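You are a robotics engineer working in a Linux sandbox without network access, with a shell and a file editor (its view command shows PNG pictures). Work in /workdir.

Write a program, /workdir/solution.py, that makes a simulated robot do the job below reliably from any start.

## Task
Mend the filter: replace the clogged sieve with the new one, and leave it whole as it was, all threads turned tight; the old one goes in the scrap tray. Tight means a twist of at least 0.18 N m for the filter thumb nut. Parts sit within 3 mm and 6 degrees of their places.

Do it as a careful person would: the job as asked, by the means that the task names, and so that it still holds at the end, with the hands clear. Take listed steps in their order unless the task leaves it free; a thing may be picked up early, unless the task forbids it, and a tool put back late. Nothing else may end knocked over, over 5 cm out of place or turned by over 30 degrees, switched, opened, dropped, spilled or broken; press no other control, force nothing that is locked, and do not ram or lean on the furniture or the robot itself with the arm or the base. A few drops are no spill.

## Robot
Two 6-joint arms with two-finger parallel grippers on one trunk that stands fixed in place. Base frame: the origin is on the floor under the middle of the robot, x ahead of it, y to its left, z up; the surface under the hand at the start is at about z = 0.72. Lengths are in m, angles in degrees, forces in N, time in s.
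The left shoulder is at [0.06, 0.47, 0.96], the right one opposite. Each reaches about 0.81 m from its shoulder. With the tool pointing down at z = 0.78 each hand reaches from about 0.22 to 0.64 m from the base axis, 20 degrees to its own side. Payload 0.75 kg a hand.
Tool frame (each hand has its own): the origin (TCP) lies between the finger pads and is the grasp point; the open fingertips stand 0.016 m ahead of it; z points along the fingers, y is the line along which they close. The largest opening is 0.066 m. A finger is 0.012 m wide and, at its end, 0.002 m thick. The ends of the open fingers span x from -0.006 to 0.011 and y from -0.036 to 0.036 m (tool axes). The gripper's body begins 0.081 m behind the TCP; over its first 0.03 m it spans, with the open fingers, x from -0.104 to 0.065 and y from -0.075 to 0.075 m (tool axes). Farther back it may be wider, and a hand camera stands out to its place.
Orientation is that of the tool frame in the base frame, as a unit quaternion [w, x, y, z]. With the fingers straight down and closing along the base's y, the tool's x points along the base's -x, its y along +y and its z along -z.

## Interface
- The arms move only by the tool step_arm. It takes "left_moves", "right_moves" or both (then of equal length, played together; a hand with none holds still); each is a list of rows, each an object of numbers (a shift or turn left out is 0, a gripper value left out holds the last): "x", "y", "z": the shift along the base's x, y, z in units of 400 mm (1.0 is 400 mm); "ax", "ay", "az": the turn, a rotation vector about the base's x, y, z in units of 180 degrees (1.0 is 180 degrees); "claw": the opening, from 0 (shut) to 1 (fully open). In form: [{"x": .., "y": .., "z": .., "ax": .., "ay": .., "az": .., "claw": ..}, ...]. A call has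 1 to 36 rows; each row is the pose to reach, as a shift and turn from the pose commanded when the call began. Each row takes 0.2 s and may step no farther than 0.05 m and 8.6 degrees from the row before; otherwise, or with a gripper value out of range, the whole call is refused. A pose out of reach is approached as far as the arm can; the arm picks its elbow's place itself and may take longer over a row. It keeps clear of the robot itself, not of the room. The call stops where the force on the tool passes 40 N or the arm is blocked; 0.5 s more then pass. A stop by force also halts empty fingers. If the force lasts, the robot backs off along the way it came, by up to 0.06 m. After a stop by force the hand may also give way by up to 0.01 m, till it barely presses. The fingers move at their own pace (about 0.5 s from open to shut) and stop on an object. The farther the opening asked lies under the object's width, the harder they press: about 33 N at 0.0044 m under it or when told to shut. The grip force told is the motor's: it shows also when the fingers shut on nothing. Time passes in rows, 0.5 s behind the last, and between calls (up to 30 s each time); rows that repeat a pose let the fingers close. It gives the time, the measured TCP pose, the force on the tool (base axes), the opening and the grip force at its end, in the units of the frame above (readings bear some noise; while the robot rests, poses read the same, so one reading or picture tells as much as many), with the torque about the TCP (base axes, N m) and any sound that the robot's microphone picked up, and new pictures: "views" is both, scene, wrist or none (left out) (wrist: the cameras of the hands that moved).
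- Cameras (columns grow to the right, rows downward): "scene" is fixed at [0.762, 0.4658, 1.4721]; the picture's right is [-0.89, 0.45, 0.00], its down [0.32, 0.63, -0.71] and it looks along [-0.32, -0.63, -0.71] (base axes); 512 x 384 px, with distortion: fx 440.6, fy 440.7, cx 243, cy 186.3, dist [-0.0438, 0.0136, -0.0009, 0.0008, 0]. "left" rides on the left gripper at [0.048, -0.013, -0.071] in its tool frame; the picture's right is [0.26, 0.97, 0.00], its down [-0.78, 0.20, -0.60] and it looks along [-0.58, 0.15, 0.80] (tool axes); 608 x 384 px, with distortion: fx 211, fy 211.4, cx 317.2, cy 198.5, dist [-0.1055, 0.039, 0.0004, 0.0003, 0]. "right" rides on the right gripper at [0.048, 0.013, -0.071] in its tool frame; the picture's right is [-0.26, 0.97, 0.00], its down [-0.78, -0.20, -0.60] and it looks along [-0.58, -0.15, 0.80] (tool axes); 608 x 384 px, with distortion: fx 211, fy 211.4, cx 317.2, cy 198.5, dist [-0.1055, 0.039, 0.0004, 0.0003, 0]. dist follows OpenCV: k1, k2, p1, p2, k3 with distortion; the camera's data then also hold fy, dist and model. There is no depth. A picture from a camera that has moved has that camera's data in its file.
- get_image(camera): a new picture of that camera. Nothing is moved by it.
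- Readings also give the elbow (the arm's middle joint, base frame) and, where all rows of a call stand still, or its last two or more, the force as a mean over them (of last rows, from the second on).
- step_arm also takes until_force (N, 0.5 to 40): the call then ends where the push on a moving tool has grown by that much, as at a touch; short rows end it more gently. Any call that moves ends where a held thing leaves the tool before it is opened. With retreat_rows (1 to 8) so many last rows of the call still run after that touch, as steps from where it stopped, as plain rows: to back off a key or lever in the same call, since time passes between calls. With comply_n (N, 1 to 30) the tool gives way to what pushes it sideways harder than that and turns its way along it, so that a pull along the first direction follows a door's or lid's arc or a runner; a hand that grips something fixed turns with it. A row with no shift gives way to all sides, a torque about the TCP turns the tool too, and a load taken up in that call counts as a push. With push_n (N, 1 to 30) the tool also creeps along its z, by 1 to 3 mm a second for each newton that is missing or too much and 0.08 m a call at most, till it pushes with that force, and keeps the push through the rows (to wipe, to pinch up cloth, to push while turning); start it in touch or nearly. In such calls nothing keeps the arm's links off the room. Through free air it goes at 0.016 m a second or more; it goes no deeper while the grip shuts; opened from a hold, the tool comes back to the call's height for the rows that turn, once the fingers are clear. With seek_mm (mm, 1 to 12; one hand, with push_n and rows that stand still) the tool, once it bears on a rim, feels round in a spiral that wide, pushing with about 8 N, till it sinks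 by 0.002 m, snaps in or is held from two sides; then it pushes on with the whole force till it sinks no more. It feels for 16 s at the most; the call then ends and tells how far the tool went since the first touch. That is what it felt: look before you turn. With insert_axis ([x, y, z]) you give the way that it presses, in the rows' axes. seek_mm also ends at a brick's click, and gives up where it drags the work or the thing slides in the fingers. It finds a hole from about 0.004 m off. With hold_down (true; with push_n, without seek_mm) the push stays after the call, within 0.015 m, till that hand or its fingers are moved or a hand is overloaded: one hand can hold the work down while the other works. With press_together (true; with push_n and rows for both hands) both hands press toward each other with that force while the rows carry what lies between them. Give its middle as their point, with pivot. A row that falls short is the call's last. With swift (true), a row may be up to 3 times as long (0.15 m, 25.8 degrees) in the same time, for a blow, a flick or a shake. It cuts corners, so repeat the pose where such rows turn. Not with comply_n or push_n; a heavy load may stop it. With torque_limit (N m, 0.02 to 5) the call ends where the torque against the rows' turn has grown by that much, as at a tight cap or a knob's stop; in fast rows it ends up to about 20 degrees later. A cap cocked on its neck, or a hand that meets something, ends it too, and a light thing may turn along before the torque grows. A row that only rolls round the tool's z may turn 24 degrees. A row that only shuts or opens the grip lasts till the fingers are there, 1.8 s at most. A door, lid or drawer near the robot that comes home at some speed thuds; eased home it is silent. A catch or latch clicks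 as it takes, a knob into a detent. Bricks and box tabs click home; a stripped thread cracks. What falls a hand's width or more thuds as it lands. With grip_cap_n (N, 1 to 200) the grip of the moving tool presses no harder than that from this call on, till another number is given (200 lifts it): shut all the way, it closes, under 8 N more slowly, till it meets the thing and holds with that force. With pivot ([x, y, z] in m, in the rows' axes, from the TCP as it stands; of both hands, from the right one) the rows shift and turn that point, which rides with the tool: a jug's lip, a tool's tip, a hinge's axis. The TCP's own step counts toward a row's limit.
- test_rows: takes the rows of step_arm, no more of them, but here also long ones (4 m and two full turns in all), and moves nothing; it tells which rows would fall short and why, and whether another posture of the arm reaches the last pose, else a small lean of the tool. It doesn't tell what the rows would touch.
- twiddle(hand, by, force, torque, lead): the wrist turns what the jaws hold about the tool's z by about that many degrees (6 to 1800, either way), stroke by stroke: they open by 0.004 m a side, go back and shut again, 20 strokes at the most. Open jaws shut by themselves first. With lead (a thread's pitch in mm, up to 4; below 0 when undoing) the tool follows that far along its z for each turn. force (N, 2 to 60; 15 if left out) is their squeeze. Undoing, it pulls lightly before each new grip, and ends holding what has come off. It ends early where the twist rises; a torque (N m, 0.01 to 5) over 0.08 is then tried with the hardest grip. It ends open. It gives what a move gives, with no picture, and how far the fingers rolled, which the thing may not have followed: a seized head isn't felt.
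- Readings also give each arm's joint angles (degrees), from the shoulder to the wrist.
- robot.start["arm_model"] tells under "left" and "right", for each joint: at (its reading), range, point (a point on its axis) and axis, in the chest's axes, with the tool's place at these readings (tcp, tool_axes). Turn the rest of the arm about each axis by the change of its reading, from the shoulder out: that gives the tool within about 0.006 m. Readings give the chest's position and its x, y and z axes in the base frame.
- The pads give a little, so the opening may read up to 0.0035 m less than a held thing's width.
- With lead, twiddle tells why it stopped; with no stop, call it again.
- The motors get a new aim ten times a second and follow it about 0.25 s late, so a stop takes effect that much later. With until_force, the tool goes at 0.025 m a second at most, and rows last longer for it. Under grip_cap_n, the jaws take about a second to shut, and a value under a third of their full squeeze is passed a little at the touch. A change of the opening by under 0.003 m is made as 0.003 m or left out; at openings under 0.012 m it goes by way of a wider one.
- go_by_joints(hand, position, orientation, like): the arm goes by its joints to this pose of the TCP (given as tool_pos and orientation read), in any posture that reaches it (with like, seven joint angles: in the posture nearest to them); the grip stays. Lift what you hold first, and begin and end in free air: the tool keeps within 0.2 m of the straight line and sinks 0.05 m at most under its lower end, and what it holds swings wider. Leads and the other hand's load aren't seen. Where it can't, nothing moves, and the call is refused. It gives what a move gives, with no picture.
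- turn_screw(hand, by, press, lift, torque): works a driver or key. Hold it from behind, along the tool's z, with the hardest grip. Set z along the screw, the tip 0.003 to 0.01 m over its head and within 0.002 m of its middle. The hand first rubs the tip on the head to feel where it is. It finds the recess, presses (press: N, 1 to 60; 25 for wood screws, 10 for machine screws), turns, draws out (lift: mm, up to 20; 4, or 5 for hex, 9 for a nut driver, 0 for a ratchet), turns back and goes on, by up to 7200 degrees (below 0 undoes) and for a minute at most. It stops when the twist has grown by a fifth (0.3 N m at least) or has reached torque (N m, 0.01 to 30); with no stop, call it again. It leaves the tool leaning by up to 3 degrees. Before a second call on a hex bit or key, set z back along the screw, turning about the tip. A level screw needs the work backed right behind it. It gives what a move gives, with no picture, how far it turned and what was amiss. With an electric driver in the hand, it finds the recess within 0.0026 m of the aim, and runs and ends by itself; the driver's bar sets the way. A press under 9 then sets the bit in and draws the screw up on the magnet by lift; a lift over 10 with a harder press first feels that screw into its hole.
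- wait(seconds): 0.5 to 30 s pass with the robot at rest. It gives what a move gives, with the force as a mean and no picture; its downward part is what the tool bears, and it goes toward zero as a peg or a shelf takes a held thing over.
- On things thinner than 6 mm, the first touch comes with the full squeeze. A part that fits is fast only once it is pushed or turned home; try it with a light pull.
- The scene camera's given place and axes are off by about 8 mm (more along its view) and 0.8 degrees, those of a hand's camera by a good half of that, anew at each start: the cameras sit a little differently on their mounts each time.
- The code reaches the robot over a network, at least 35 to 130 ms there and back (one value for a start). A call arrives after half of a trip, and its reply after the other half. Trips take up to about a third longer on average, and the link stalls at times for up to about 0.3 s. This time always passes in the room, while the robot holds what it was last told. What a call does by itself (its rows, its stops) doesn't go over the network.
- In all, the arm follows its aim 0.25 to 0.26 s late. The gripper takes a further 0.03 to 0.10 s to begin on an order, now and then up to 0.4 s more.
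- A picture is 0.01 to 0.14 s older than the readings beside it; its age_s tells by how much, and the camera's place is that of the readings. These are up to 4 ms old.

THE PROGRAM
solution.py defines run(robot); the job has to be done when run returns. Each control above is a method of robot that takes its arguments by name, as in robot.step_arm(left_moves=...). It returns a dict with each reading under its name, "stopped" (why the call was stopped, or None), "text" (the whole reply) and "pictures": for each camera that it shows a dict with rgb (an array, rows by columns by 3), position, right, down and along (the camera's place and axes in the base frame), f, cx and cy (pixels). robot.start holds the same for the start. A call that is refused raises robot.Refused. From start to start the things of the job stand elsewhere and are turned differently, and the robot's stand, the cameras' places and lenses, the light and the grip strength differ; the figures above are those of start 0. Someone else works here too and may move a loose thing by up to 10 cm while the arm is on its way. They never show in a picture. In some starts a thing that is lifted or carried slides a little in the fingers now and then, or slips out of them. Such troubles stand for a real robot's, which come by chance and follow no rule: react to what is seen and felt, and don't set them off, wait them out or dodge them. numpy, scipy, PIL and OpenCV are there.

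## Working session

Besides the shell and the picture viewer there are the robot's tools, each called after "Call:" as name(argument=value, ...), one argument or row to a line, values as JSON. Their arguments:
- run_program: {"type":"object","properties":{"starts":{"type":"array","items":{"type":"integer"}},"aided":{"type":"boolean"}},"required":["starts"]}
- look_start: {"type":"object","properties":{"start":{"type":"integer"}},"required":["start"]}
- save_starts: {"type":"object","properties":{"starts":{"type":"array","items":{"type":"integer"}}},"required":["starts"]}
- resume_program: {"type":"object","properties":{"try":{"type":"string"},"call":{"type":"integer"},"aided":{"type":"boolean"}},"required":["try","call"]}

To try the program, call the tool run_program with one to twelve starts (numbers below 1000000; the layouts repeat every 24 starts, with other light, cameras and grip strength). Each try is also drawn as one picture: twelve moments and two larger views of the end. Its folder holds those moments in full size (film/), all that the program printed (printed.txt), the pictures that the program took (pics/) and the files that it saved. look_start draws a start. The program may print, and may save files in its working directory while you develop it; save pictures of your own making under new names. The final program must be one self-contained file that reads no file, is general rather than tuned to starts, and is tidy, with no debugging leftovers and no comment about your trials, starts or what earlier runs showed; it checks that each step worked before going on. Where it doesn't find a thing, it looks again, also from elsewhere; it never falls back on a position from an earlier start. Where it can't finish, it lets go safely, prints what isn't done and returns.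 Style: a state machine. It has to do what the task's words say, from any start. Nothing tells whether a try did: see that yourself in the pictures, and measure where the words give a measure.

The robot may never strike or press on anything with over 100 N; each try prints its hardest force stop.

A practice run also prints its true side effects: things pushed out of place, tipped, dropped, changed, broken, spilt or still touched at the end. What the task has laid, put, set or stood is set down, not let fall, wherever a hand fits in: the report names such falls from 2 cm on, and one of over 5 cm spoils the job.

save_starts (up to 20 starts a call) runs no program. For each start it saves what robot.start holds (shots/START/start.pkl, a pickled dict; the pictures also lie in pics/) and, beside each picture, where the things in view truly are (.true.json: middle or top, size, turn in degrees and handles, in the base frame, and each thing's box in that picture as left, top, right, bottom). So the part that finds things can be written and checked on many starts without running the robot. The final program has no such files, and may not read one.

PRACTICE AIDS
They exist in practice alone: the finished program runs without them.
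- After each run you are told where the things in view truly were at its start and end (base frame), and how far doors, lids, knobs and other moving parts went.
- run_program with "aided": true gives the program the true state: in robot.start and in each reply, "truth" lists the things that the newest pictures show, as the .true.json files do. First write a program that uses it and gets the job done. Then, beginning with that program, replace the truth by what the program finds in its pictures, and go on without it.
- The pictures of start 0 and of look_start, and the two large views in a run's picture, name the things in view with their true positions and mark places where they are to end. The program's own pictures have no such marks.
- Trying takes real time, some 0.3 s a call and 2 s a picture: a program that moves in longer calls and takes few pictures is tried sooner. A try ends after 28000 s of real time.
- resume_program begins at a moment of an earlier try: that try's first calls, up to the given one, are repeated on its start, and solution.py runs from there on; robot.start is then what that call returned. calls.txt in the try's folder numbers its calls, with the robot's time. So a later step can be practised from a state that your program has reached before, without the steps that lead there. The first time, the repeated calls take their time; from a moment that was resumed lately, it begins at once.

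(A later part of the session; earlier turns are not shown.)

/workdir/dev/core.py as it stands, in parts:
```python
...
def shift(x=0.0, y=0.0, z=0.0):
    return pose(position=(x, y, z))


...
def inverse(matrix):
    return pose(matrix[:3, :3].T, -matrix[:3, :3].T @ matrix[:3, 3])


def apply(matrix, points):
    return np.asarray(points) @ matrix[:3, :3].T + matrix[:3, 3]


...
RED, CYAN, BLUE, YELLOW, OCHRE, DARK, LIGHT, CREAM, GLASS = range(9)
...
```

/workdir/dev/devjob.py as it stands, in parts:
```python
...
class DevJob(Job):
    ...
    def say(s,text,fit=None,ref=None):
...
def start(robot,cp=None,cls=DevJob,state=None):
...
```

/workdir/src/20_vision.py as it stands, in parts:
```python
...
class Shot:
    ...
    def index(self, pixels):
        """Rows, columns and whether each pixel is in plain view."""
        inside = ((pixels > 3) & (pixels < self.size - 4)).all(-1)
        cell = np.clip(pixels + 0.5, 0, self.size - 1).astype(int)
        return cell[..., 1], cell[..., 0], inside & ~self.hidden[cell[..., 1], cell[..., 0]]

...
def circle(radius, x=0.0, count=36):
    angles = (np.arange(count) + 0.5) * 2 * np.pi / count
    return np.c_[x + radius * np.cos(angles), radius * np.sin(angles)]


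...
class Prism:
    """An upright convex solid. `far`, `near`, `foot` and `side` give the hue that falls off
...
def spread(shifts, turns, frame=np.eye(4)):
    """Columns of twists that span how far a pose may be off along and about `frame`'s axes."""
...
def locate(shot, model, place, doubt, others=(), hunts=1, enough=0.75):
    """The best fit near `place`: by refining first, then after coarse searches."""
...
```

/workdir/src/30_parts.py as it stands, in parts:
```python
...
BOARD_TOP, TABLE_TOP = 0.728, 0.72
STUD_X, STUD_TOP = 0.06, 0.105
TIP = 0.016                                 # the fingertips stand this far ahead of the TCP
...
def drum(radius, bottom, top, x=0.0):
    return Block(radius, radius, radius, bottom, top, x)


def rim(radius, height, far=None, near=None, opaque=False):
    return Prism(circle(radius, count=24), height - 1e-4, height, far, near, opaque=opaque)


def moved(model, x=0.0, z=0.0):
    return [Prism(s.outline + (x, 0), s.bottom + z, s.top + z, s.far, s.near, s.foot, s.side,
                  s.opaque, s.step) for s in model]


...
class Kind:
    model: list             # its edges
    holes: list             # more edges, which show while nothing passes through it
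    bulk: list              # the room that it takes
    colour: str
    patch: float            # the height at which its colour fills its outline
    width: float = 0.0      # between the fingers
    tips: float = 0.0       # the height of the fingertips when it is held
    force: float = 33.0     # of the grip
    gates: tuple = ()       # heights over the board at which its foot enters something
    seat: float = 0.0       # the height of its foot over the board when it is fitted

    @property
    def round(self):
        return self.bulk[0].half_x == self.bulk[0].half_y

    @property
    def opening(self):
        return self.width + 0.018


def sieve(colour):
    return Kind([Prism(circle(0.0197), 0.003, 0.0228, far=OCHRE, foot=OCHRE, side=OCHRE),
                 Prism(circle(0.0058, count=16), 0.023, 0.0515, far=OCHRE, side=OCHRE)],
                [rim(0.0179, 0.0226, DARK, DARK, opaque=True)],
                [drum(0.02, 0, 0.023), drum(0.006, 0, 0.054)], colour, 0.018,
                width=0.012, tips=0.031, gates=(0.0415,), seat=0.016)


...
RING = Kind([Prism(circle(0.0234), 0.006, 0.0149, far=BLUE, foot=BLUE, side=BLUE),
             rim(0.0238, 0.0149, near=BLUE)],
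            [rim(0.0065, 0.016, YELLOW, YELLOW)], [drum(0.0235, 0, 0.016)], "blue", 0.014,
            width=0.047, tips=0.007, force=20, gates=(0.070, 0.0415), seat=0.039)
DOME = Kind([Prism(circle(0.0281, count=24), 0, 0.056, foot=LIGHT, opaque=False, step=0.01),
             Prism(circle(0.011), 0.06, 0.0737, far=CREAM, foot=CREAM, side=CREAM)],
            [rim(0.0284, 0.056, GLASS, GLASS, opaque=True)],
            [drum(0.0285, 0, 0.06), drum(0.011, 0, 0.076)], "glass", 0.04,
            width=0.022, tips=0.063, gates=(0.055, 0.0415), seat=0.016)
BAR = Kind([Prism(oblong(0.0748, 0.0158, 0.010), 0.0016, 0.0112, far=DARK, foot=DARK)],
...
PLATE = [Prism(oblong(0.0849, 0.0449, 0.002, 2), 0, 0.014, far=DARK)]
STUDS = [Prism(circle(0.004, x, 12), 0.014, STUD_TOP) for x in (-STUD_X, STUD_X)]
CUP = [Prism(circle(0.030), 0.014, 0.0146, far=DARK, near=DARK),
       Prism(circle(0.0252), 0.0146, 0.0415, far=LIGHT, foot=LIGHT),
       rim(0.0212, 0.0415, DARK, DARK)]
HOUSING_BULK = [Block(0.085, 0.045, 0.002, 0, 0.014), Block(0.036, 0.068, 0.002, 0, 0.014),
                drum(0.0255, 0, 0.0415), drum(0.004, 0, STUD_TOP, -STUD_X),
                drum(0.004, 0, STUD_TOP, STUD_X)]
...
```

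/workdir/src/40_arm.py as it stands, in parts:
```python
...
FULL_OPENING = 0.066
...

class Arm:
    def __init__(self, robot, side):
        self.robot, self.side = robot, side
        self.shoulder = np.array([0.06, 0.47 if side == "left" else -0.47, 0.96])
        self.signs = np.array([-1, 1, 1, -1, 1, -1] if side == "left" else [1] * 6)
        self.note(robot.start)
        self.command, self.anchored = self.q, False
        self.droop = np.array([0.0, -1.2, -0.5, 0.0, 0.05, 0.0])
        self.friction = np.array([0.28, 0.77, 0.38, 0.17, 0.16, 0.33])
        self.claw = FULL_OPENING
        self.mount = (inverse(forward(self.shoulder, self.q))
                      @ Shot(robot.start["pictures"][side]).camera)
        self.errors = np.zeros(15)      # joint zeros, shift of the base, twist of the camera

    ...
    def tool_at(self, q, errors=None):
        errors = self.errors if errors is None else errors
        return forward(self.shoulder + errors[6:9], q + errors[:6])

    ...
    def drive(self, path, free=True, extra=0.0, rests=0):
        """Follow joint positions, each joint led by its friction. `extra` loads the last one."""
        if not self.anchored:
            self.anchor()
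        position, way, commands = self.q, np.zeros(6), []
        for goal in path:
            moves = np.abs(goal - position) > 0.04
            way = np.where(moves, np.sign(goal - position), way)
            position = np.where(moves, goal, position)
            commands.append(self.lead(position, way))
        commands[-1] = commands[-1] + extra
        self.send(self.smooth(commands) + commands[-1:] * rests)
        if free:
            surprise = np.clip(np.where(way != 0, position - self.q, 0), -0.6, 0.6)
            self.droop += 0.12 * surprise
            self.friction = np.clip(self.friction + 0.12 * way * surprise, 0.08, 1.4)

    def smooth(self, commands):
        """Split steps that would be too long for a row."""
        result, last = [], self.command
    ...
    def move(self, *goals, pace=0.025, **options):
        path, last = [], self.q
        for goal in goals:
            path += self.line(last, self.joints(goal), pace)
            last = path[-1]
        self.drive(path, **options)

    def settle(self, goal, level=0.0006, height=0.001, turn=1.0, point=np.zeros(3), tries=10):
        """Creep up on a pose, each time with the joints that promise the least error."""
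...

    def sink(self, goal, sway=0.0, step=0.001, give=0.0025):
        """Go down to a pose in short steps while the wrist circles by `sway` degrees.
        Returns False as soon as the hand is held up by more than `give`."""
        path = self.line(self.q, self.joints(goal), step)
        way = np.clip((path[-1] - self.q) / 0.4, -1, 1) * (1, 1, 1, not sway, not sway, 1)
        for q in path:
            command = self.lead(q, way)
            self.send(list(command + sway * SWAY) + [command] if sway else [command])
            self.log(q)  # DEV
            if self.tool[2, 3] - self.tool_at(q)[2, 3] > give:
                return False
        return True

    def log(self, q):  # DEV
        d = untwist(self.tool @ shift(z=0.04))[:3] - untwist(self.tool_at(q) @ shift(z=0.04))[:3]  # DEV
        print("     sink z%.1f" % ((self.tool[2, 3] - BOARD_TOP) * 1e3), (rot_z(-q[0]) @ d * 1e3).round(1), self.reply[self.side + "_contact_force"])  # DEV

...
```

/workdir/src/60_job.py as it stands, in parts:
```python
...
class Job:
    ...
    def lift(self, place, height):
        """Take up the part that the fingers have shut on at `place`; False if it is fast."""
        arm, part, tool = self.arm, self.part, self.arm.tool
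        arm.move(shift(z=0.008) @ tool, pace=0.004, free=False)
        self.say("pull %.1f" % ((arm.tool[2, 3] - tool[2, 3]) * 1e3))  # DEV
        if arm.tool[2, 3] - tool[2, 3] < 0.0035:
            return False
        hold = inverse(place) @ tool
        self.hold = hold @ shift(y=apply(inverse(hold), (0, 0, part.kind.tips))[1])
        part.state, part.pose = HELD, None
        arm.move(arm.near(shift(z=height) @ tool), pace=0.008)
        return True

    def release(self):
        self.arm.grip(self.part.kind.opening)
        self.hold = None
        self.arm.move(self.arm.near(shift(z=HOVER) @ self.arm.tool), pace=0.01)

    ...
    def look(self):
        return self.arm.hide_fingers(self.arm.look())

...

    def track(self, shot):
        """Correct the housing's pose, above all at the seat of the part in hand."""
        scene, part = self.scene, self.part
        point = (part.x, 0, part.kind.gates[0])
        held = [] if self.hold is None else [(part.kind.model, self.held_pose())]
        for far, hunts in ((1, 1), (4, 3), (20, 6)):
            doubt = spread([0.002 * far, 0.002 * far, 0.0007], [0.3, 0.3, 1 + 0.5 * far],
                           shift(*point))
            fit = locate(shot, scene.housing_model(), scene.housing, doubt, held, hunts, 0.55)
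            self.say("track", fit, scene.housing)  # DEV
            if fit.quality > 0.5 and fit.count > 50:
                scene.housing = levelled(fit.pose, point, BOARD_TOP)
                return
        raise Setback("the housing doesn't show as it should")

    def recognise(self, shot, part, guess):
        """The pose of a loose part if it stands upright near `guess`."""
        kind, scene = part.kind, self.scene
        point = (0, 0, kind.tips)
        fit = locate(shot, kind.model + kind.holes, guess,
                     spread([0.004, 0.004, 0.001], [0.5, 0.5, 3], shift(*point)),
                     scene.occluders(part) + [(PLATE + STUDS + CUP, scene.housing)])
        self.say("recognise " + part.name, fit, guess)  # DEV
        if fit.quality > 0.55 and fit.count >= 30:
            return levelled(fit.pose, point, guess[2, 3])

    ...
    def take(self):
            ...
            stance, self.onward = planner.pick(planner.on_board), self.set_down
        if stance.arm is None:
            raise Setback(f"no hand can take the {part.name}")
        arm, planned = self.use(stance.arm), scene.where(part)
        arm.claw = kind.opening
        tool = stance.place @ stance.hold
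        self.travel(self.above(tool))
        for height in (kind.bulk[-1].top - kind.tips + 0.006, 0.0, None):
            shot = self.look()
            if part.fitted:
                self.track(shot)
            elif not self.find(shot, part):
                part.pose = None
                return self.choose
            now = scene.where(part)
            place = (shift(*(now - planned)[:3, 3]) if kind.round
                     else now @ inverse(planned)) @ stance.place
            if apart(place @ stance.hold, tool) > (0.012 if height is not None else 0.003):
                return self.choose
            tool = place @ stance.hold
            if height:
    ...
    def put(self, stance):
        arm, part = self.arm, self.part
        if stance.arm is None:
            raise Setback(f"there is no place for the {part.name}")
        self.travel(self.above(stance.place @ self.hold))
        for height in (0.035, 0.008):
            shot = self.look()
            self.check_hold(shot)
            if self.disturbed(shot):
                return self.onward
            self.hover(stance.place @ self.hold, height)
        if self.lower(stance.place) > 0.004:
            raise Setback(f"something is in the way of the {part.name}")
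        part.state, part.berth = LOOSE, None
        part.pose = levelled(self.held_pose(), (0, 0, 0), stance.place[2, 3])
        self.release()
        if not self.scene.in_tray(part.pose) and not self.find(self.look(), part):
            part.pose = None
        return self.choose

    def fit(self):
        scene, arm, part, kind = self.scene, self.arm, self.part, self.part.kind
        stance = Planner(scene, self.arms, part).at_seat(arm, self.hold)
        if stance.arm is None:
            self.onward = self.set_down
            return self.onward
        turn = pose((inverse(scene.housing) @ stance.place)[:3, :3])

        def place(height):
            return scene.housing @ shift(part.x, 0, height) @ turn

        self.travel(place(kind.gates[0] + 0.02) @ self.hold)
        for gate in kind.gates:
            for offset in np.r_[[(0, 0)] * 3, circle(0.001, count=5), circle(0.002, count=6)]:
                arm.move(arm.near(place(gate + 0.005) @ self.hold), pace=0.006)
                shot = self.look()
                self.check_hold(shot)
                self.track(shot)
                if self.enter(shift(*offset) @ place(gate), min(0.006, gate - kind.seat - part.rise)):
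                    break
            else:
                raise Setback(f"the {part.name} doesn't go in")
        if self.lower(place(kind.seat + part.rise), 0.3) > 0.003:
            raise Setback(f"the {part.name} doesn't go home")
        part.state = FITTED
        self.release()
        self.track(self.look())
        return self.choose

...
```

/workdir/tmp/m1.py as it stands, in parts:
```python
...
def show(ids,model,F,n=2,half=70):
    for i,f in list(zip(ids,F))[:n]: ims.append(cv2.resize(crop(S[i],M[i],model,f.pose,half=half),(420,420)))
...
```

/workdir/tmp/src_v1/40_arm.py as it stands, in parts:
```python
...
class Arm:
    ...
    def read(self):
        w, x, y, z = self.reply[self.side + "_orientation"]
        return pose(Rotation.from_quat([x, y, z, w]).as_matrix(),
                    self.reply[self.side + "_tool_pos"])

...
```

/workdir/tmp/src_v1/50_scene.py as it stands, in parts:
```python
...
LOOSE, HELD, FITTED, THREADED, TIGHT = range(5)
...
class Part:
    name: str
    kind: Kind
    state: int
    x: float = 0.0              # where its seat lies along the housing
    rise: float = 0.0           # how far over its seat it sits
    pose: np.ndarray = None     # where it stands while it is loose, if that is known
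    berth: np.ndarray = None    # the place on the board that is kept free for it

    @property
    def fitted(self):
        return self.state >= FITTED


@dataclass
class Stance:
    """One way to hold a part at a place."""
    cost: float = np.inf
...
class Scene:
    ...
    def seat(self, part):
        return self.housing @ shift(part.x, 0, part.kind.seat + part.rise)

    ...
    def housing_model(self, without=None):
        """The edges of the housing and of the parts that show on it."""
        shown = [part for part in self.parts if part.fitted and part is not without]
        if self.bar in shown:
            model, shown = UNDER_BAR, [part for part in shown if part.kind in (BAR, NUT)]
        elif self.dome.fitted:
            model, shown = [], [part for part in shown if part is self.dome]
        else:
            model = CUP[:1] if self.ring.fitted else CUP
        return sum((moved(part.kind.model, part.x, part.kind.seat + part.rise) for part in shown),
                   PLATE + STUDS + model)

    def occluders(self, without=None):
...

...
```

```bash
cd /workdir && python3 - <<'E'
def edit(p,pairs,cuts=()):
    s=open(p).read()
    for a,b in pairs:
        assert a in s,a
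        s=s.replace(a,b)
    for a,b,new in cuts:
        i=s.index(a);j=s.index(b,i);s=s[:i]+new+s[j:]
    open(p,'w').write(s)
open('/workdir/dev/ed.py','w').write('''def edit(p,pairs=(),cuts=()):
    p='/workdir/src/'+p;s=open(p).read()
    for a,b in pairs:
        assert a in s,a
        s=s.replace(a,b)
    for a,b,new in cuts:
        i=s.index(a);j=s.index(b,i);s=s[:i]+new+s[j:]
    open(p,'w').write(s)
''')
edit('src/30_parts.py',[('STUD_X, STUD_TOP = 0.06, 0.105','STUD_X, STUD_TOP, CUP_TOP = 0.06, 0.105, 0.045'),
('gates=(0.0415,)','gates=(CUP_TOP,)'),('(0.070, 0.0415)','(0.070, CUP_TOP)'),('(0.055, 0.0415)','(0.055, CUP_TOP)'),('drum(0.0255, 0, 0.0415)','drum(0.0255, 0, CUP_TOP)'),
(''',
             rim(0.0238, 0.0149, near=BLUE)],''','],'),
('def moved(model, x=0.0, z=0.0):\n    return [Prism(s.outline + (x, 0),','def moved(model, x=0.0, y=0.0, z=0.0):\n    return [Prism(s.outline + (x, y),')],
[('CUP = [Prism','HOUSING_BULK','''CUP = [Prism(circle(0.0297), 0.014, 0.016, far=DARK, near=DARK),
       Prism(circle(0.025), 0.016, CUP_TOP, foot=LIGHT), rim(0.02115, CUP_TOP, DARK, DARK, True)]
''')])
edit('src/50_scene.py',[('''    rise: float = 0.0           # how far over its seat it sits
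''','''    rise: float = 0.0           # how far over its seat it sits
    slack: tuple = (0.0, 0.0)   # and how far off its middle
'''),
('''        return self.state >= FITTED
''','''        return self.state >= FITTED

    @property
    def seat(self):
        return self.x + self.slack[0], self.slack[1], self.kind.seat + self.rise
'''),
('shift(part.x, 0, part.kind.seat + part.rise)','shift(*part.seat)'),
('model = CUP[:1] if self.ring.fitted else CUP','model = CUP[:2] if self.ring.fitted else CUP'),
('''        return sum((moved(part.kind.model, part.x, part.kind.seat + part.rise) for part in shown),
                   PLATE + STUDS + model)''','''        return sum((moved(part.kind.model, *part.seat) for part in shown), PLATE + STUDS + model)''')])
edit('src/40_arm.py',[('''class Arm:
''','''class Arm:
    drag = 3.0  # DEV
'''),('''        self.claw = FULL_OPENING
''','''        self.drag = 3.0                 # the upward force that is read while sinking freely
        self.claw = FULL_OPENING
'''),
('''    @property
    def tool(self):''','''    @property
    def upthrust(self):
        return self.reply[self.side + "_contact_force"][2]

    @property
    def tool(self):'''),
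('''        position, way, commands = self.q, np.zeros(6), []
''','''        position, way, commands, height = self.q, np.zeros(6), [], self.tool[2, 3]
'''),
('''0.08, 1.4)
''','''0.08, 1.4)
            if self.tool[2, 3] < height - 0.01:
                self.drag += 0.3 * (self.upthrust - self.drag)
'''),
('''step=0.001, give=0.0025):''','''step=0.001, push=1.0):'''),
('''        Returns False as soon as the hand is held up by more than `give`."""''','''        Returns False as soon as its lag and the force on it tell that it is held up."""'''),
('''            if self.tool[2, 3] - self.tool_at(q)[2, 3] > give:
''','''            lag = self.tool[2, 3] - self.tool_at(q)[2, 3]
            if lag / 0.004 + (self.upthrust - self.drag) / 6 > push:
''')])
edit('src/60_job.py',[('''        arm.move(shift(z=0.008) @ tool, pace=0.004, free=False)
        self.say("pull %.1f" % ((arm.tool[2, 3] - tool[2, 3]) * 1e3))  # DEV
        if arm.tool[2, 3] - tool[2, 3] < 0.0035:
            return False
''','''        for pull in (0.008,) if part.state == THREADED else (0.008, 0.014, 0.02):
            arm.move(shift(z=pull) @ tool, pace=0.004, free=False)
            self.say("pull %.1f" % ((arm.tool[2, 3] - tool[2, 3]) * 1e3))  # DEV
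            if arm.tool[2, 3] - tool[2, 3] > 0.0035:
                break
        else:
            return False
'''),
('part.state, part.pose = HELD, None','part.state, part.pose, part.slack = HELD, None, (0.0, 0.0)'),
('''    def track(self, shot):
        """Correct the housing's pose, above all at the seat of the part in hand."""''','''    def track(self, shot):
        """Correct the housing's pose, above all at the seat of the part at hand."""'''),
('''    def recognise(self, shot, part, guess):''','''    def examine(self, shot, part, heights):
        """Note how a fitted part sits in its play; returns how high over its seat it shows."""
        scene, kind = self.scene, part.kind
        others = [(PLATE + CUP[:2], scene.housing)] if kind is not DOME else []
        fit = locate(shot, kind.model + kind.holes, scene.seat(part),
                     spread([0.0012, 0.0012, heights], [0.5, 0.5, 0.6], shift(z=kind.bulk[-1].top)),
                     others + scene.occluders(part), enough=0.6)
        self.say("examine " + part.name, fit, scene.seat(part))  # DEV
        if fit.quality < 0.5 or fit.count < 20:
            return None
        x, y, z = apply(inverse(scene.housing) @ fit.pose, (0, 0, kind.bulk[-1].top))
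        part.slack = x - part.x, y
        return z - kind.bulk[-1].top - part.seat[2]

    def recognise(self, shot, part, guess):'''),
('''            if part.fitted:
                self.track(shot)
''','''            if part.fitted:
                self.track(shot)
                self.examine(shot, part, 0.0005)
'''),
('''        def place(height):
            return scene.housing @ shift(part.x, 0, height) @ turn
''','''        def place(height):
            aim = (scene.new.slack if part is scene.ring and height > CUP_TOP + 0.01 else
                   np.multiply(scene.dome.slack, 0.5) if part is scene.bar else (0, 0))
            return scene.housing @ shift(part.x + aim[0], aim[1], height) @ turn
'''),
('''        self.release()
        self.track(self.look())
''','''        self.release()
        shot = self.look()
        self.track(shot)
        self.examine(shot, part, 0.001)
'''),
('''        self.track(self.look())
        error = arm.settle(self.nut_pose''','''        shot = self.look()
        self.track(shot)
        self.examine(shot, self.part, 0.0005)
        error = arm.settle(self.nut_pose'''),
('fit.quality > 0.5 and fit.count > 50','fit.quality > 0.45 and fit.count > 50'),
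])
E
./build.sh; cat > solution.py <<'E'
import sys;sys.path.insert(0,'/workdir/dev')
from devjob import *
def run(robot): start(robot,cp='033_start3/cp/0341_take.pkl')
E
cat > dev/show.sh <<'E'
#!/bin/bash
# compact log: show.sh run [from-pattern]
sed 's/[][,]/ /g' /workdir/runs/$1/log.txt | awk '/ sink /{printf "%s(%s,%s|%s %s) ",$2,$3,$4,$5,$8;s=1;next} {if(s)print "";s=0;print}' | tr -s ' ' | sed 's/ F .* Mz [-0-9.]*//' | cut -c1-${2:-220}
E
chmod +x dev/show.sh
```

```text
(no output)
```

Call:
resume_program(
  try="033_start3",
  call=341,
  aided=true,
)

```text
start 3: the program ran to its end; ended at 746 s after 197 calls; force stops 0; side effects: sf bridge is still touched; picture: runs/035_start3/film.png
truly, at the start (base frame, m): filter housing middle [0.508, 0.137, 0.78], turned -99.0 degrees; new sieve middle [0.408, 0.401, 0.755], turned -83.0 degrees; baffle ring middle [0.497, 0.139, 0.775], turned -99.0 degrees; filter dome middle [0.497, 0.139, 0.782], turned -99.0 degrees; clamp bar middle [0.497, 0.139, 0.81], turned -99.0 degrees; filter thumb nut middle [0.506, 0.198, 0.823], turned -99.0 degrees; filter thumb nut middle [0.487, 0.08, 0.823], turned -99.0 degrees; scrap tray top [0.485, -0.048, 0.732], turned -83.0 degrees; filter service board middle [0.438, 0.162, 0.724], turned -83.0 degrees; scrap tray middle [0.485, -0.048, 0.74], turned -83.0 degrees
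truly, at the end (base frame, m): filter housing middle [0.506, 0.136, 0.78], turned -101.0 degrees; new sieve middle [0.495, 0.138, 0.771], turned -88.0 degrees; baffle ring middle [0.495, 0.139, 0.775], turned -100.0 degrees; filter dome middle [0.496, 0.138, 0.782], turned -100.0 degrees; clamp bar middle [0.497, 0.138, 0.843], turned -101.0 degrees; filter thumb nut middle [0.419, 0.318, 0.735], turned -134.0 degrees; filter thumb nut middle [0.356, -0.023, 0.735], turned 150.0 degrees; clogged sieve middle [0.463, -0.018, 0.759], turned -121.0 degrees; scrap tray top [0.485, -0.049, 0.732], turned -83.0 degrees; filter service board middle [0.438, 0.162, 0.724], turned -83.0 degrees; scrap tray middle [0.485, -0.049, 0.74], turned -83.0 degrees; filter leaflet middle [0.751, 0.289, 0.853], turned -90.0 degrees; cassette set-up board middle [0.66, 0.16, 0.525], turned -90.0 degrees
Setback: the housing doesn't show as it should
== 538 t0 recover clamp bar +0.00 [6s]
```

```bash
cd /workdir && dev/show.sh 035_start3 | grep -v "recognise\|choose" | head -150
```

```text
== 341 t472 take clogged sieve +0.00 1s 
 345 l track q0.82 n208 0.2 -0.7 0.3 | 0.0 -0.2 0.1 o30.1 ( 0.495 0.138 0.771 -101.0 0)
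 345 l examine clogged sieve q0.62 n22 -0.5 0.1 -0.0 | 0.0 -0.0 -0.0 o30.1 ( 0.495 0.138 0.771 -101.0 0)
 347 l track q0.83 n184 -0.4 0.2 0.1 | -0.2 -0.0 -0.0 o30.1 ( 0.495 0.138 0.771 -101.0 0)
 347 l examine clogged sieve q0.56 n22 -0.2 -0.1 0.0 | -0.0 -0.0 -0.0 o30.1 ( 0.495 0.138 0.771 -101.0 0)
 350 l track q0.82 n147 0.2 0.2 0.1 | -0.2 -0.1 0.0 o30.1 ( 0.495 0.138 0.771 -101.0 0)
 350 l examine clogged sieve q0.48 n22 0.2 -0.4 0.1 | -0.0 -0.0 -0.0 o30.1 ( 0.495 0.138 0.771 -101.0 0)
 352 l pull 5.7 o10.5 ( 0.495 0.138 0.777 -101.0 0)
 354 l hold q0.89 n60 0.6 0.1 -0.2 | 0.0 -0.3 0.0 o10.5 ( 0.495 0.138 0.807 -101.0 0)
== 354 t0 scrap clogged sieve +0.00 2s 
 358 l hold q0.79 n60 0.3 0.1 -0.1 | 0.1 -0.3 0.0 o10.5 ( 0.463 -0.02 0.845 -121.0 1)
 362 l hold q0.78 n60 0.1 0.0 0.0 | 0.0 -0.2 0.0 o10.5 ( 0.461 -0.018 0.793 -121.0 1)
z57.1(0.1,0.6|-1.6 2.5) z55.6(0.,0.7|-1.3 2.2) z54.6(0.5,0.4|-0.4 3.4) z54.1(0.,0.7|1. 3.8) z54.1(0.7,0.8|2.9 5.8) 
 368 l rests 0.4 o10.5 ( 0.463 -0.018 0.759 -121.0 1)
== 370 t502 take new sieve +0.00 2s 
 381 l pull 9.3 o10.5 ( 0.411 0.401 0.765 -83.0 1)
 383 l hold q0.93 n51 0.6 0.3 -0.5 | 0.2 -0.5 0.0 o10.5 ( 0.409 0.402 0.776 -83.0 1)
== 383 t0 fit new sieve +0.00 2s 
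 388 l hold q0.93 n51 -0.4 -0.0 0.0 | -0.0 0.6 -0.0 o10.5 ( 0.495 0.138 0.803 -89.0 1)
 388 l track q0.83 n114 0.4 -0.4 -0.1 | -0.2 -0.1 0.1 o10.5 ( 0.495 0.138 0.803 -89.0 1)
 391 l over gate q0.00 n0 -0.2 0.1 1.1 | 0.2 0.7 0.0 o10.5 ( 0.495 0.138 0.801 -88.0 1)
z90.6(-1.4,0.1|-2.5 -3.2) z90.7(-2.6,1.|-1.5 -2.6) z90.9(-1.1,1.|-0.4 -1.4) z89.0(-0.8,0.4|-1.4 -2.4) z87.7(-1.,0.4|-1.8 -3.4) z87.9(-1.1,0.2|-0.7 -3.7) z86.8(-1.,0.4|-0.9 -2.1) z85.9(-1.,0.1|-0.9 -1.8) 
 399 l in gate q0.00 n0 -0.9 0.5 -6.9 | 0.0 0.0 -0.0 o10.5 ( 0.495 0.139 0.793 -89.0 1)
z81.4(-0.5,0.2|-2.6 1.7) z80.4(-0.9,0.1|-1.7 2.2) z79.0(-0.8,-0.1|-1.3 1.0) z76.4(-0.8,-0.2|-2. 2.1) z75.4(-1.2,0.2|-1.1 1.5) z72.1(-0.8,0.2|-2.5 1.7) z70.5(-1.,0.3|-2.3 1.9) z68.7(-1.,-0.2|-2.2 1.8) z65.8(-1.3,0.2|-3.2 
 412 l rests -0.4 o10.5 ( 0.495 0.138 0.771 -90.0 0)
 415 l track q0.84 n179 0.6 -0.2 -0.1 | 0.0 -0.1 0.1 o30.4 ( 0.495 0.138 0.771 -90.0 0)
 415 l examine new sieve q0.74 n22 -0.3 -0.3 0.1 | 0.0 0.0 -0.0 o30.4 ( 0.495 0.138 0.771 -90.0 0)
== 415 t0 take baffle ring +0.00 3s 
 427 l pull 7.2 o45.8 ( 0.382 0.254 0.744 -82.0 1)
 429 l hold q0.89 n52 1.3 -0.0 0.7 | 0.0 -0.5 0.0 o45.8 ( 0.382 0.254 0.756 -82.0 1)
== 429 t0 fit baffle ring +0.00 4s 
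 433 l hold q0.95 n52 -0.2 -0.0 0.3 | 0.0 -0.0 -0.0 o45.8 ( 0.497 0.138 0.812 -100.0 1)
 433 l track q0.77 n165 -0.6 0.0 -0.2 | -0.1 0.1 -0.2 o45.8 ( 0.497 0.138 0.812 -100.0 1)
 435 l over gate q0.00 n0 -0.0 0.1 2.2 | -0.4 0.3 0.2 o45.8 ( 0.496 0.138 0.808 -100.0 1)
z92.5(-0.2,0.2|-1.2 0.1) z90.0(-0.9,-0.3|-2.8 0.5) z89.7(-1.2,0.6|-2.2 1.0) z89.3(-1.2,0.6|-1.7 1.6) z88.4(-1.8,0.9|-1.7 -0.2) z88.2(-1.9,1.1|-1. 1.5) z87.7(-0.2,0.7|-0.6 1.9) z86.7(-0.4,1.3|-0.7 2.1) z84.9(-1.3,0.7|-1.6
 444 l in gate q0.00 n0 -1.4 0.4 -7.5 | -0.1 0.2 0.2 o45.8 ( 0.495 0.139 0.798 -100.0 1)
 446 l hold q0.84 n52 0.0 0.0 0.0 | -0.0 0.1 -0.0 o45.8 ( 0.495 0.138 0.784 -100.0 1)
 446 l track q0.78 n153 0.1 -0.1 -0.0 | -0.1 0.1 -0.1 o45.8 ( 0.495 0.138 0.784 -100.0 1)
 449 l over gate q0.00 n0 -0.2 -0.4 2.2 | 0.0 0.6 0.3 o45.8 ( 0.495 0.138 0.783 -100.0 1)
z67.9(-1.3,0.7|-0.8 1.8) z67.0(-2.2,-0.1|-0.8 0.9) z65.6(-1.4,0.4|-1.3 -0.5) z65.5(-0.2,-0.1|-0.5 1.1) z65.2(0.4,0.|0.1 1.8) z64.5(-0.9,0.6|0.4 2.5) z62.6(-0.4,-0.3|-0.6 1.1) z62.1(0.,-0.2|-0.2 2.6) z61.9(0.2,-0.7|0.6 4.
 458 l in gate q0.00 n0 0.4 -0.6 -5.4 | -0.1 -0.0 -0.1 o45.8 ( 0.495 0.138 0.775 -100.0 1)
z61.7(0.2,-0.|1.5 6.9) 
 459 l rests 0.4 o45.8 ( 0.495 0.138 0.775 -100.0 0)
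 462 l track q0.70 n248 0.0 -0.1 0.2 | 0.1 -0.2 0.1 o65.1 ( 0.495 0.138 0.775 -100.0 0)
 462 l examine baffle ring q0.93 n51 -0.2 -0.3 0.3 | -0.1 0.0 -0.0 o65.1 ( 0.495 0.138 0.775 -100.0 0)
== 462 t0 take filter dome +0.00 4s 
 473 l pull 8.9 o20.3 ( 0.499 0.296 0.775 -70.0 1)
 475 l hold q0.65 n50 -0.1 -0.1 0.4 | -0.0 0.1 -0.0 o20.3 ( 0.499 0.296 0.787 -70.0 1)
== 475 t0 fit filter dome +0.00 5s 
 480 l hold q0.68 n50 -0.5 -0.2 0.3 | -0.1 0.4 0.0 o20.3 ( 0.496 0.138 0.825 -100.0 0)
 480 l track q0.60 n222 0.0 -0.3 0.1 | -0.2 0.0 -0.1 o20.3 ( 0.496 0.138 0.825 -100.0 0)
 483 l over gate q0.00 n0 0.5 -0.1 1.5 | -0.2 0.2 -0.3 o20.3 ( 0.496 0.137 0.822 -100.0 1)
z134.5(0.5,0.6|0.8 0.0) z133.4(0.1,0.3|0.6 0.9) z130.4(-2.3,0.2|-1.5 -0.7) z130.7(-1.4,0.5|-0.2 0.0) z129.5(-1.2,0.7|-0.5 -0.9) z128.7(-2.2,0.5|-0.4 -0.5) z129.2(0.1,1.7|1. 0.3) z127.1(-0.3,0.5|-0.1 1.0) 
 491 l in gate q0.00 n0 -0.4 0.4 -6.1 | -0.0 0.1 0.4 o20.3 ( 0.496 0.138 0.814 -100.0 0)
 493 l hold q0.69 n50 -0.3 -0.1 0.3 | -0.1 0.2 0.0 o20.3 ( 0.495 0.138 0.815 -100.0 0)
 493 l track q0.60 n211 0.2 0.2 -0.1 | 0.0 0.0 0.0 o20.3 ( 0.495 0.138 0.815 -100.0 0)
 495 l over gate q0.00 n0 -0.2 0.3 3.1 | 0.0 0.4 0.1 o20.3 ( 0.496 0.138 0.813 -100.0 0)
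z124.2(-1.9,0.2|-0.9 0.6) z123.7(-0.8,-0.1|-0.4 1.3) z122.6(-0.3,0.3|-0.6 0.9) z121.9(-0.3,-0.|-0.4 1.6) z121.4(-0.5,-0.|0. 0.8) z121.0(-0.5,-0.|0.5 1.2) z118.5(-0.3,0.1|-1.1 1.6) z117.9(-1.5,-0.|-0.8 -0.6) z117.5(-0.4,-
 505 l in gate q0.00 n0 -0.7 -0.1 -6.0 | 0.0 0.2 -0.1 o20.3 ( 0.496 0.138 0.804 -100.0 0)
z112.1(-0.8,-0.|-2.8 0.7) z109.4(-0.5,0.|-3.5 0.7) z106.3(-1.3,0.|-4.7 0.9) z105.3(-1.2,0.2|-3.8 0.7) z102.6(-0.6,0.4|-4.5 1.4) z100.8(-1.4,0.5|-4.4 1.4) z99.4(-1.7,-0.2|-3.9 1.1) z97.4(-1.8,-0.1|-3.9 0.1) z95.7(-2.,-0.1
 518 l rests 1.1 o20.3 ( 0.496 0.138 0.782 -100.0 0)
 521 l track q0.72 n133 -0.1 -0.4 -0.1 | 0.1 0.1 0.2 o40.3 ( 0.496 0.138 0.782 -100.0 0)
 521 l examine filter dome q0.76 n98 0.2 0.1 0.2 | 0.2 -0.1 0.0 o40.3 ( 0.496 0.138 0.782 -100.0 0)
== 521 t0 take clamp bar +0.00 6s 
 532 l pull 7.8 o31.5 ( 0.371 0.115 0.742 -82.0 0)
 534 l hold q0.93 n88 0.1 0.1 0.8 | -0.1 0.2 -0.1 o31.5 ( 0.37 0.116 0.754 -82.0 0)
== 534 t0 fit clamp bar +0.00 6s 
 538 l hold q0.90 n88 -0.0 -0.0 -0.0 | -0.1 -0.0 0.0 o31.5 ( 0.497 0.138 0.843 -101.0 0)
 538 l track q0.83 n36 -0.4 0.8 0.0 | 0.0 0.0 -0.2 o31.5 ( 0.497 0.138 0.843 -101.0 0)
 538 l track q0.83 n36 -0.4 0.8 0.0 | 0.0 0.0 -0.3 o31.5 ( 0.497 0.138 0.843 -101.0 0)
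 538 l track q0.83 n36 -0.5 0.8 0.0 | 0.0 0.0 -0.3 o31.5 ( 0.497 0.138 0.843 -101.0 0)
Setback: the housing doesn't show as it should
== 538 t0 recover clamp bar +0.00 6s 
```

```bash
cd /workdir && ls -la . src dev runs | head -100 && wc -l src/*.py && cat build.sh && cat solution.py
```

```text
.:
total 52
drwxr-xr-x 10 agent agent 4096 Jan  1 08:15 .
drwxr-xr-x 22 root  root  4096 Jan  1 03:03 ..
drwxr-xr-x  2 agent agent 4096 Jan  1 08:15 __pycache__
-rwxr-xr-x  1 agent agent   52 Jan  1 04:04 build.sh
drwxr-xr-x  3 agent agent 4096 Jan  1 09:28 dev
-rw-r--r--  1 agent agent  836 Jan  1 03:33 mont.py
drwxr-xr-x  2 agent agent 4096 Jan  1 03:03 pics
drwxr-xr-x 49 agent agent 4096 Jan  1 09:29 runs
drwxr-xr-x 26 agent agent 4096 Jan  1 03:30 shots
-rw-r--r--  1 agent agent  128 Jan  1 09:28 solution.py
drwxr-xr-x  2 agent agent 4096 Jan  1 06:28 src
drwxr-xr-x  3 agent agent 4096 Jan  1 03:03 start0
drwxr-xr-x  3 agent agent 4096 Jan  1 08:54 tmp

dev:
total 192
drwxr-xr-x  3 agent agent  4096 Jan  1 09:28 .
drwxr-xr-x 10 agent agent  4096 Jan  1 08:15 ..
drwxr-xr-x  2 agent agent  4096 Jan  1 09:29 __pycache__
-rw-r--r--  1 agent agent   649 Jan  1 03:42 a1.py
-rw-r--r--  1 agent agent  1386 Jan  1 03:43 a2.py
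-rw-r--r--  1 agent agent  2956 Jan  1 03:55 a3.py
-rw-r--r--  1 agent agent  1636 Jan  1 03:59 a4.py
-rw-r--r--  1 agent agent  2827 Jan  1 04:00 a5.py
-rw-r--r--  1 agent agent  2577 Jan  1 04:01 a6.py
-rw-r--r--  1 agent agent  2074 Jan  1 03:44 arm0.py
-rw-r--r--  1 agent agent 78259 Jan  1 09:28 core.py
-rw-r--r--  1 agent agent  2928 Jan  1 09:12 devjob.py
-rw-r--r--  1 agent agent   246 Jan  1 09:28 ed.py
-rw-r--r--  1 agent agent  4892 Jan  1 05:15 exp.py
-rw-r--r--  1 agent agent  1140 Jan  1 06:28 harness.py
-rw-r--r--  1 agent agent  2130 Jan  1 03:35 kin.py
-rw-r--r--  1 agent agent  1856 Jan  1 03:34 kin0.py
-rw-r--r--  1 agent agent  2783 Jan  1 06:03 lg.py
-rw-r--r--  1 agent agent  2582 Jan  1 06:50 plan.py
-rw-r--r--  1 agent agent   911 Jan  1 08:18 plot.py
-rw-r--r--  1 agent agent  2536 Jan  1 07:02 rv.py
-rwxr-xr-x  1 agent agent   253 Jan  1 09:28 show.sh
-rw-r--r--  1 agent agent  2567 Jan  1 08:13 sysid.py
-rw-r--r--  1 agent agent  5690 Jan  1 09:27 tune.py
-rw-r--r--  1 agent agent  8252 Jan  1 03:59 vis.py

runs:
total 196
drwxr-xr-x 49 agent agent 4096 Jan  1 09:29 .
drwxr-xr-x 10 agent agent 4096 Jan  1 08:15 ..
drwxr-xr-x  4 agent agent 4096 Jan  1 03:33 003_start0
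drwxr-xr-x  4 agent agent 4096 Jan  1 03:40 004_start13
drwxr-xr-x  4 agent agent 4096 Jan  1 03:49 005_start13
drwxr-xr-x  4 agent agent 4096 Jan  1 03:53 006_start13
drwxr-xr-x  4 agent agent 4096 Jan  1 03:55 007_start13
drwxr-xr-x  4 agent agent 4096 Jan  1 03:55 007_start16
drwxr-xr-x  4 agent agent 4096 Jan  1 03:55 007_start20
drwxr-xr-x  4 agent agent 4096 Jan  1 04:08 008_start13
drwxr-xr-x  4 agent agent 4096 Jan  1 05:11 009_start13
drwxr-xr-x  4 agent agent 4096 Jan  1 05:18 010_start13
drwxr-xr-x  4 agent agent 4096 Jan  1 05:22 011_start13
drwxr-xr-x  4 agent agent 4096 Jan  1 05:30 012_start13
drwxr-xr-x  4 agent agent 4096 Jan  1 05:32 013_start13
drwxr-xr-x  4 agent agent 4096 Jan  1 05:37 014_start11
drwxr-xr-x  4 agent agent 4096 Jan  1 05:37 014_start16
drwxr-xr-x  4 agent agent 4096 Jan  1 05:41 015_start16
drwxr-xr-x  4 agent agent 4096 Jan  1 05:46 016_start13
drwxr-xr-x  4 agent agent 4096 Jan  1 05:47 017_start13
drwxr-xr-x  4 agent agent 4096 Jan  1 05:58 018_start13
drwxr-xr-x  5 agent agent 4096 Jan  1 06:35 019_start13
drwxr-xr-x  4 agent agent 4096 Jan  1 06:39 020_start13
drwxr-xr-x  5 agent agent 4096 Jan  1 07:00 021_start13
drwxr-xr-x  5 agent agent 4096 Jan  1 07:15 022_start13
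drwxr-xr-x  5 agent agent 4096 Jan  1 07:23 024_start0
drwxr-xr-x  5 agent agent 4096 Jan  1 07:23 024_start1
drwxr-xr-x  5 agent agent 4096 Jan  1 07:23 024_start14
drwxr-xr-x  5 agent agent 4096 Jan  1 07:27 024_start16
drwxr-xr-x  5 agent agent 4096 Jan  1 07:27 024_start3
drwxr-xr-x  5 agent agent 4096 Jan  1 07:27 024_start5
drwxr-xr-x  5 agent agent 4096 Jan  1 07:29 024_start7
drwxr-xr-x  5 agent agent 4096 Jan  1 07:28 024_start9
drwxr-xr-x  3 agent agent 4096 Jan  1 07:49 025_start7
drwxr-xr-x  5 agent agent 4096 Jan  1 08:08 026_start7
drwxr-xr-x  5 agent agent 4096 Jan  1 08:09 027_start7
drwxr-xr-x  5 agent agent 4096 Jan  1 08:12 028_start7
drwxr-xr-x  4 agent agent 4096 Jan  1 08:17 029_start7
drwxr-xr-x  4 agent agent 4096 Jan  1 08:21 030_start7
drwxr-xr-x  4 agent agent 4096 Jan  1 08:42 031_start7
drwxr-xr-x  4 agent agent 4096 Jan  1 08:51 032_start7
drwxr-xr-x  5 agent agent 4096 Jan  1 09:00 033_start0
drwxr-xr-x  5 agent agent 4096 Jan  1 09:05 033_start13
drwxr-xr-x  5 agent agent 4096 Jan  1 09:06 033_start16
drwxr-xr-x  5 agent agent 4096 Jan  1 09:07 033_start3
drwxr-xr-x  5 agent agent 4096 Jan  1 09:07 033_start5
drwxr-xr-x  5 agent agent 4096 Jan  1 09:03 033_start7
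drwxr-xr-x  5 agent agent 4096 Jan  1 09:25 034_start3
drwxr-xr-x  5 agent agent 4096 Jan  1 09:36 035_start3

src:
total 100
drwxr-xr-x  2 agent agent  4096 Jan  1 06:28 .
drwxr-xr-x 10 agent agent  4096 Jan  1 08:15 ..
  131 src/10_geometry.py
  353 src/20_vision.py
  179 src/30_parts.py
  290 src/40_arm.py
  214 src/50_scene.py
  528 src/60_job.py
 1695 total
#!/bin/bash
cd /workdir; cat src/*.py > dev/core.py
import sys;sys.path.insert(0,'/workdir/dev')
from devjob import *
def run(robot): start(robot,cp='033_start3/cp/0341_take.pkl')
```

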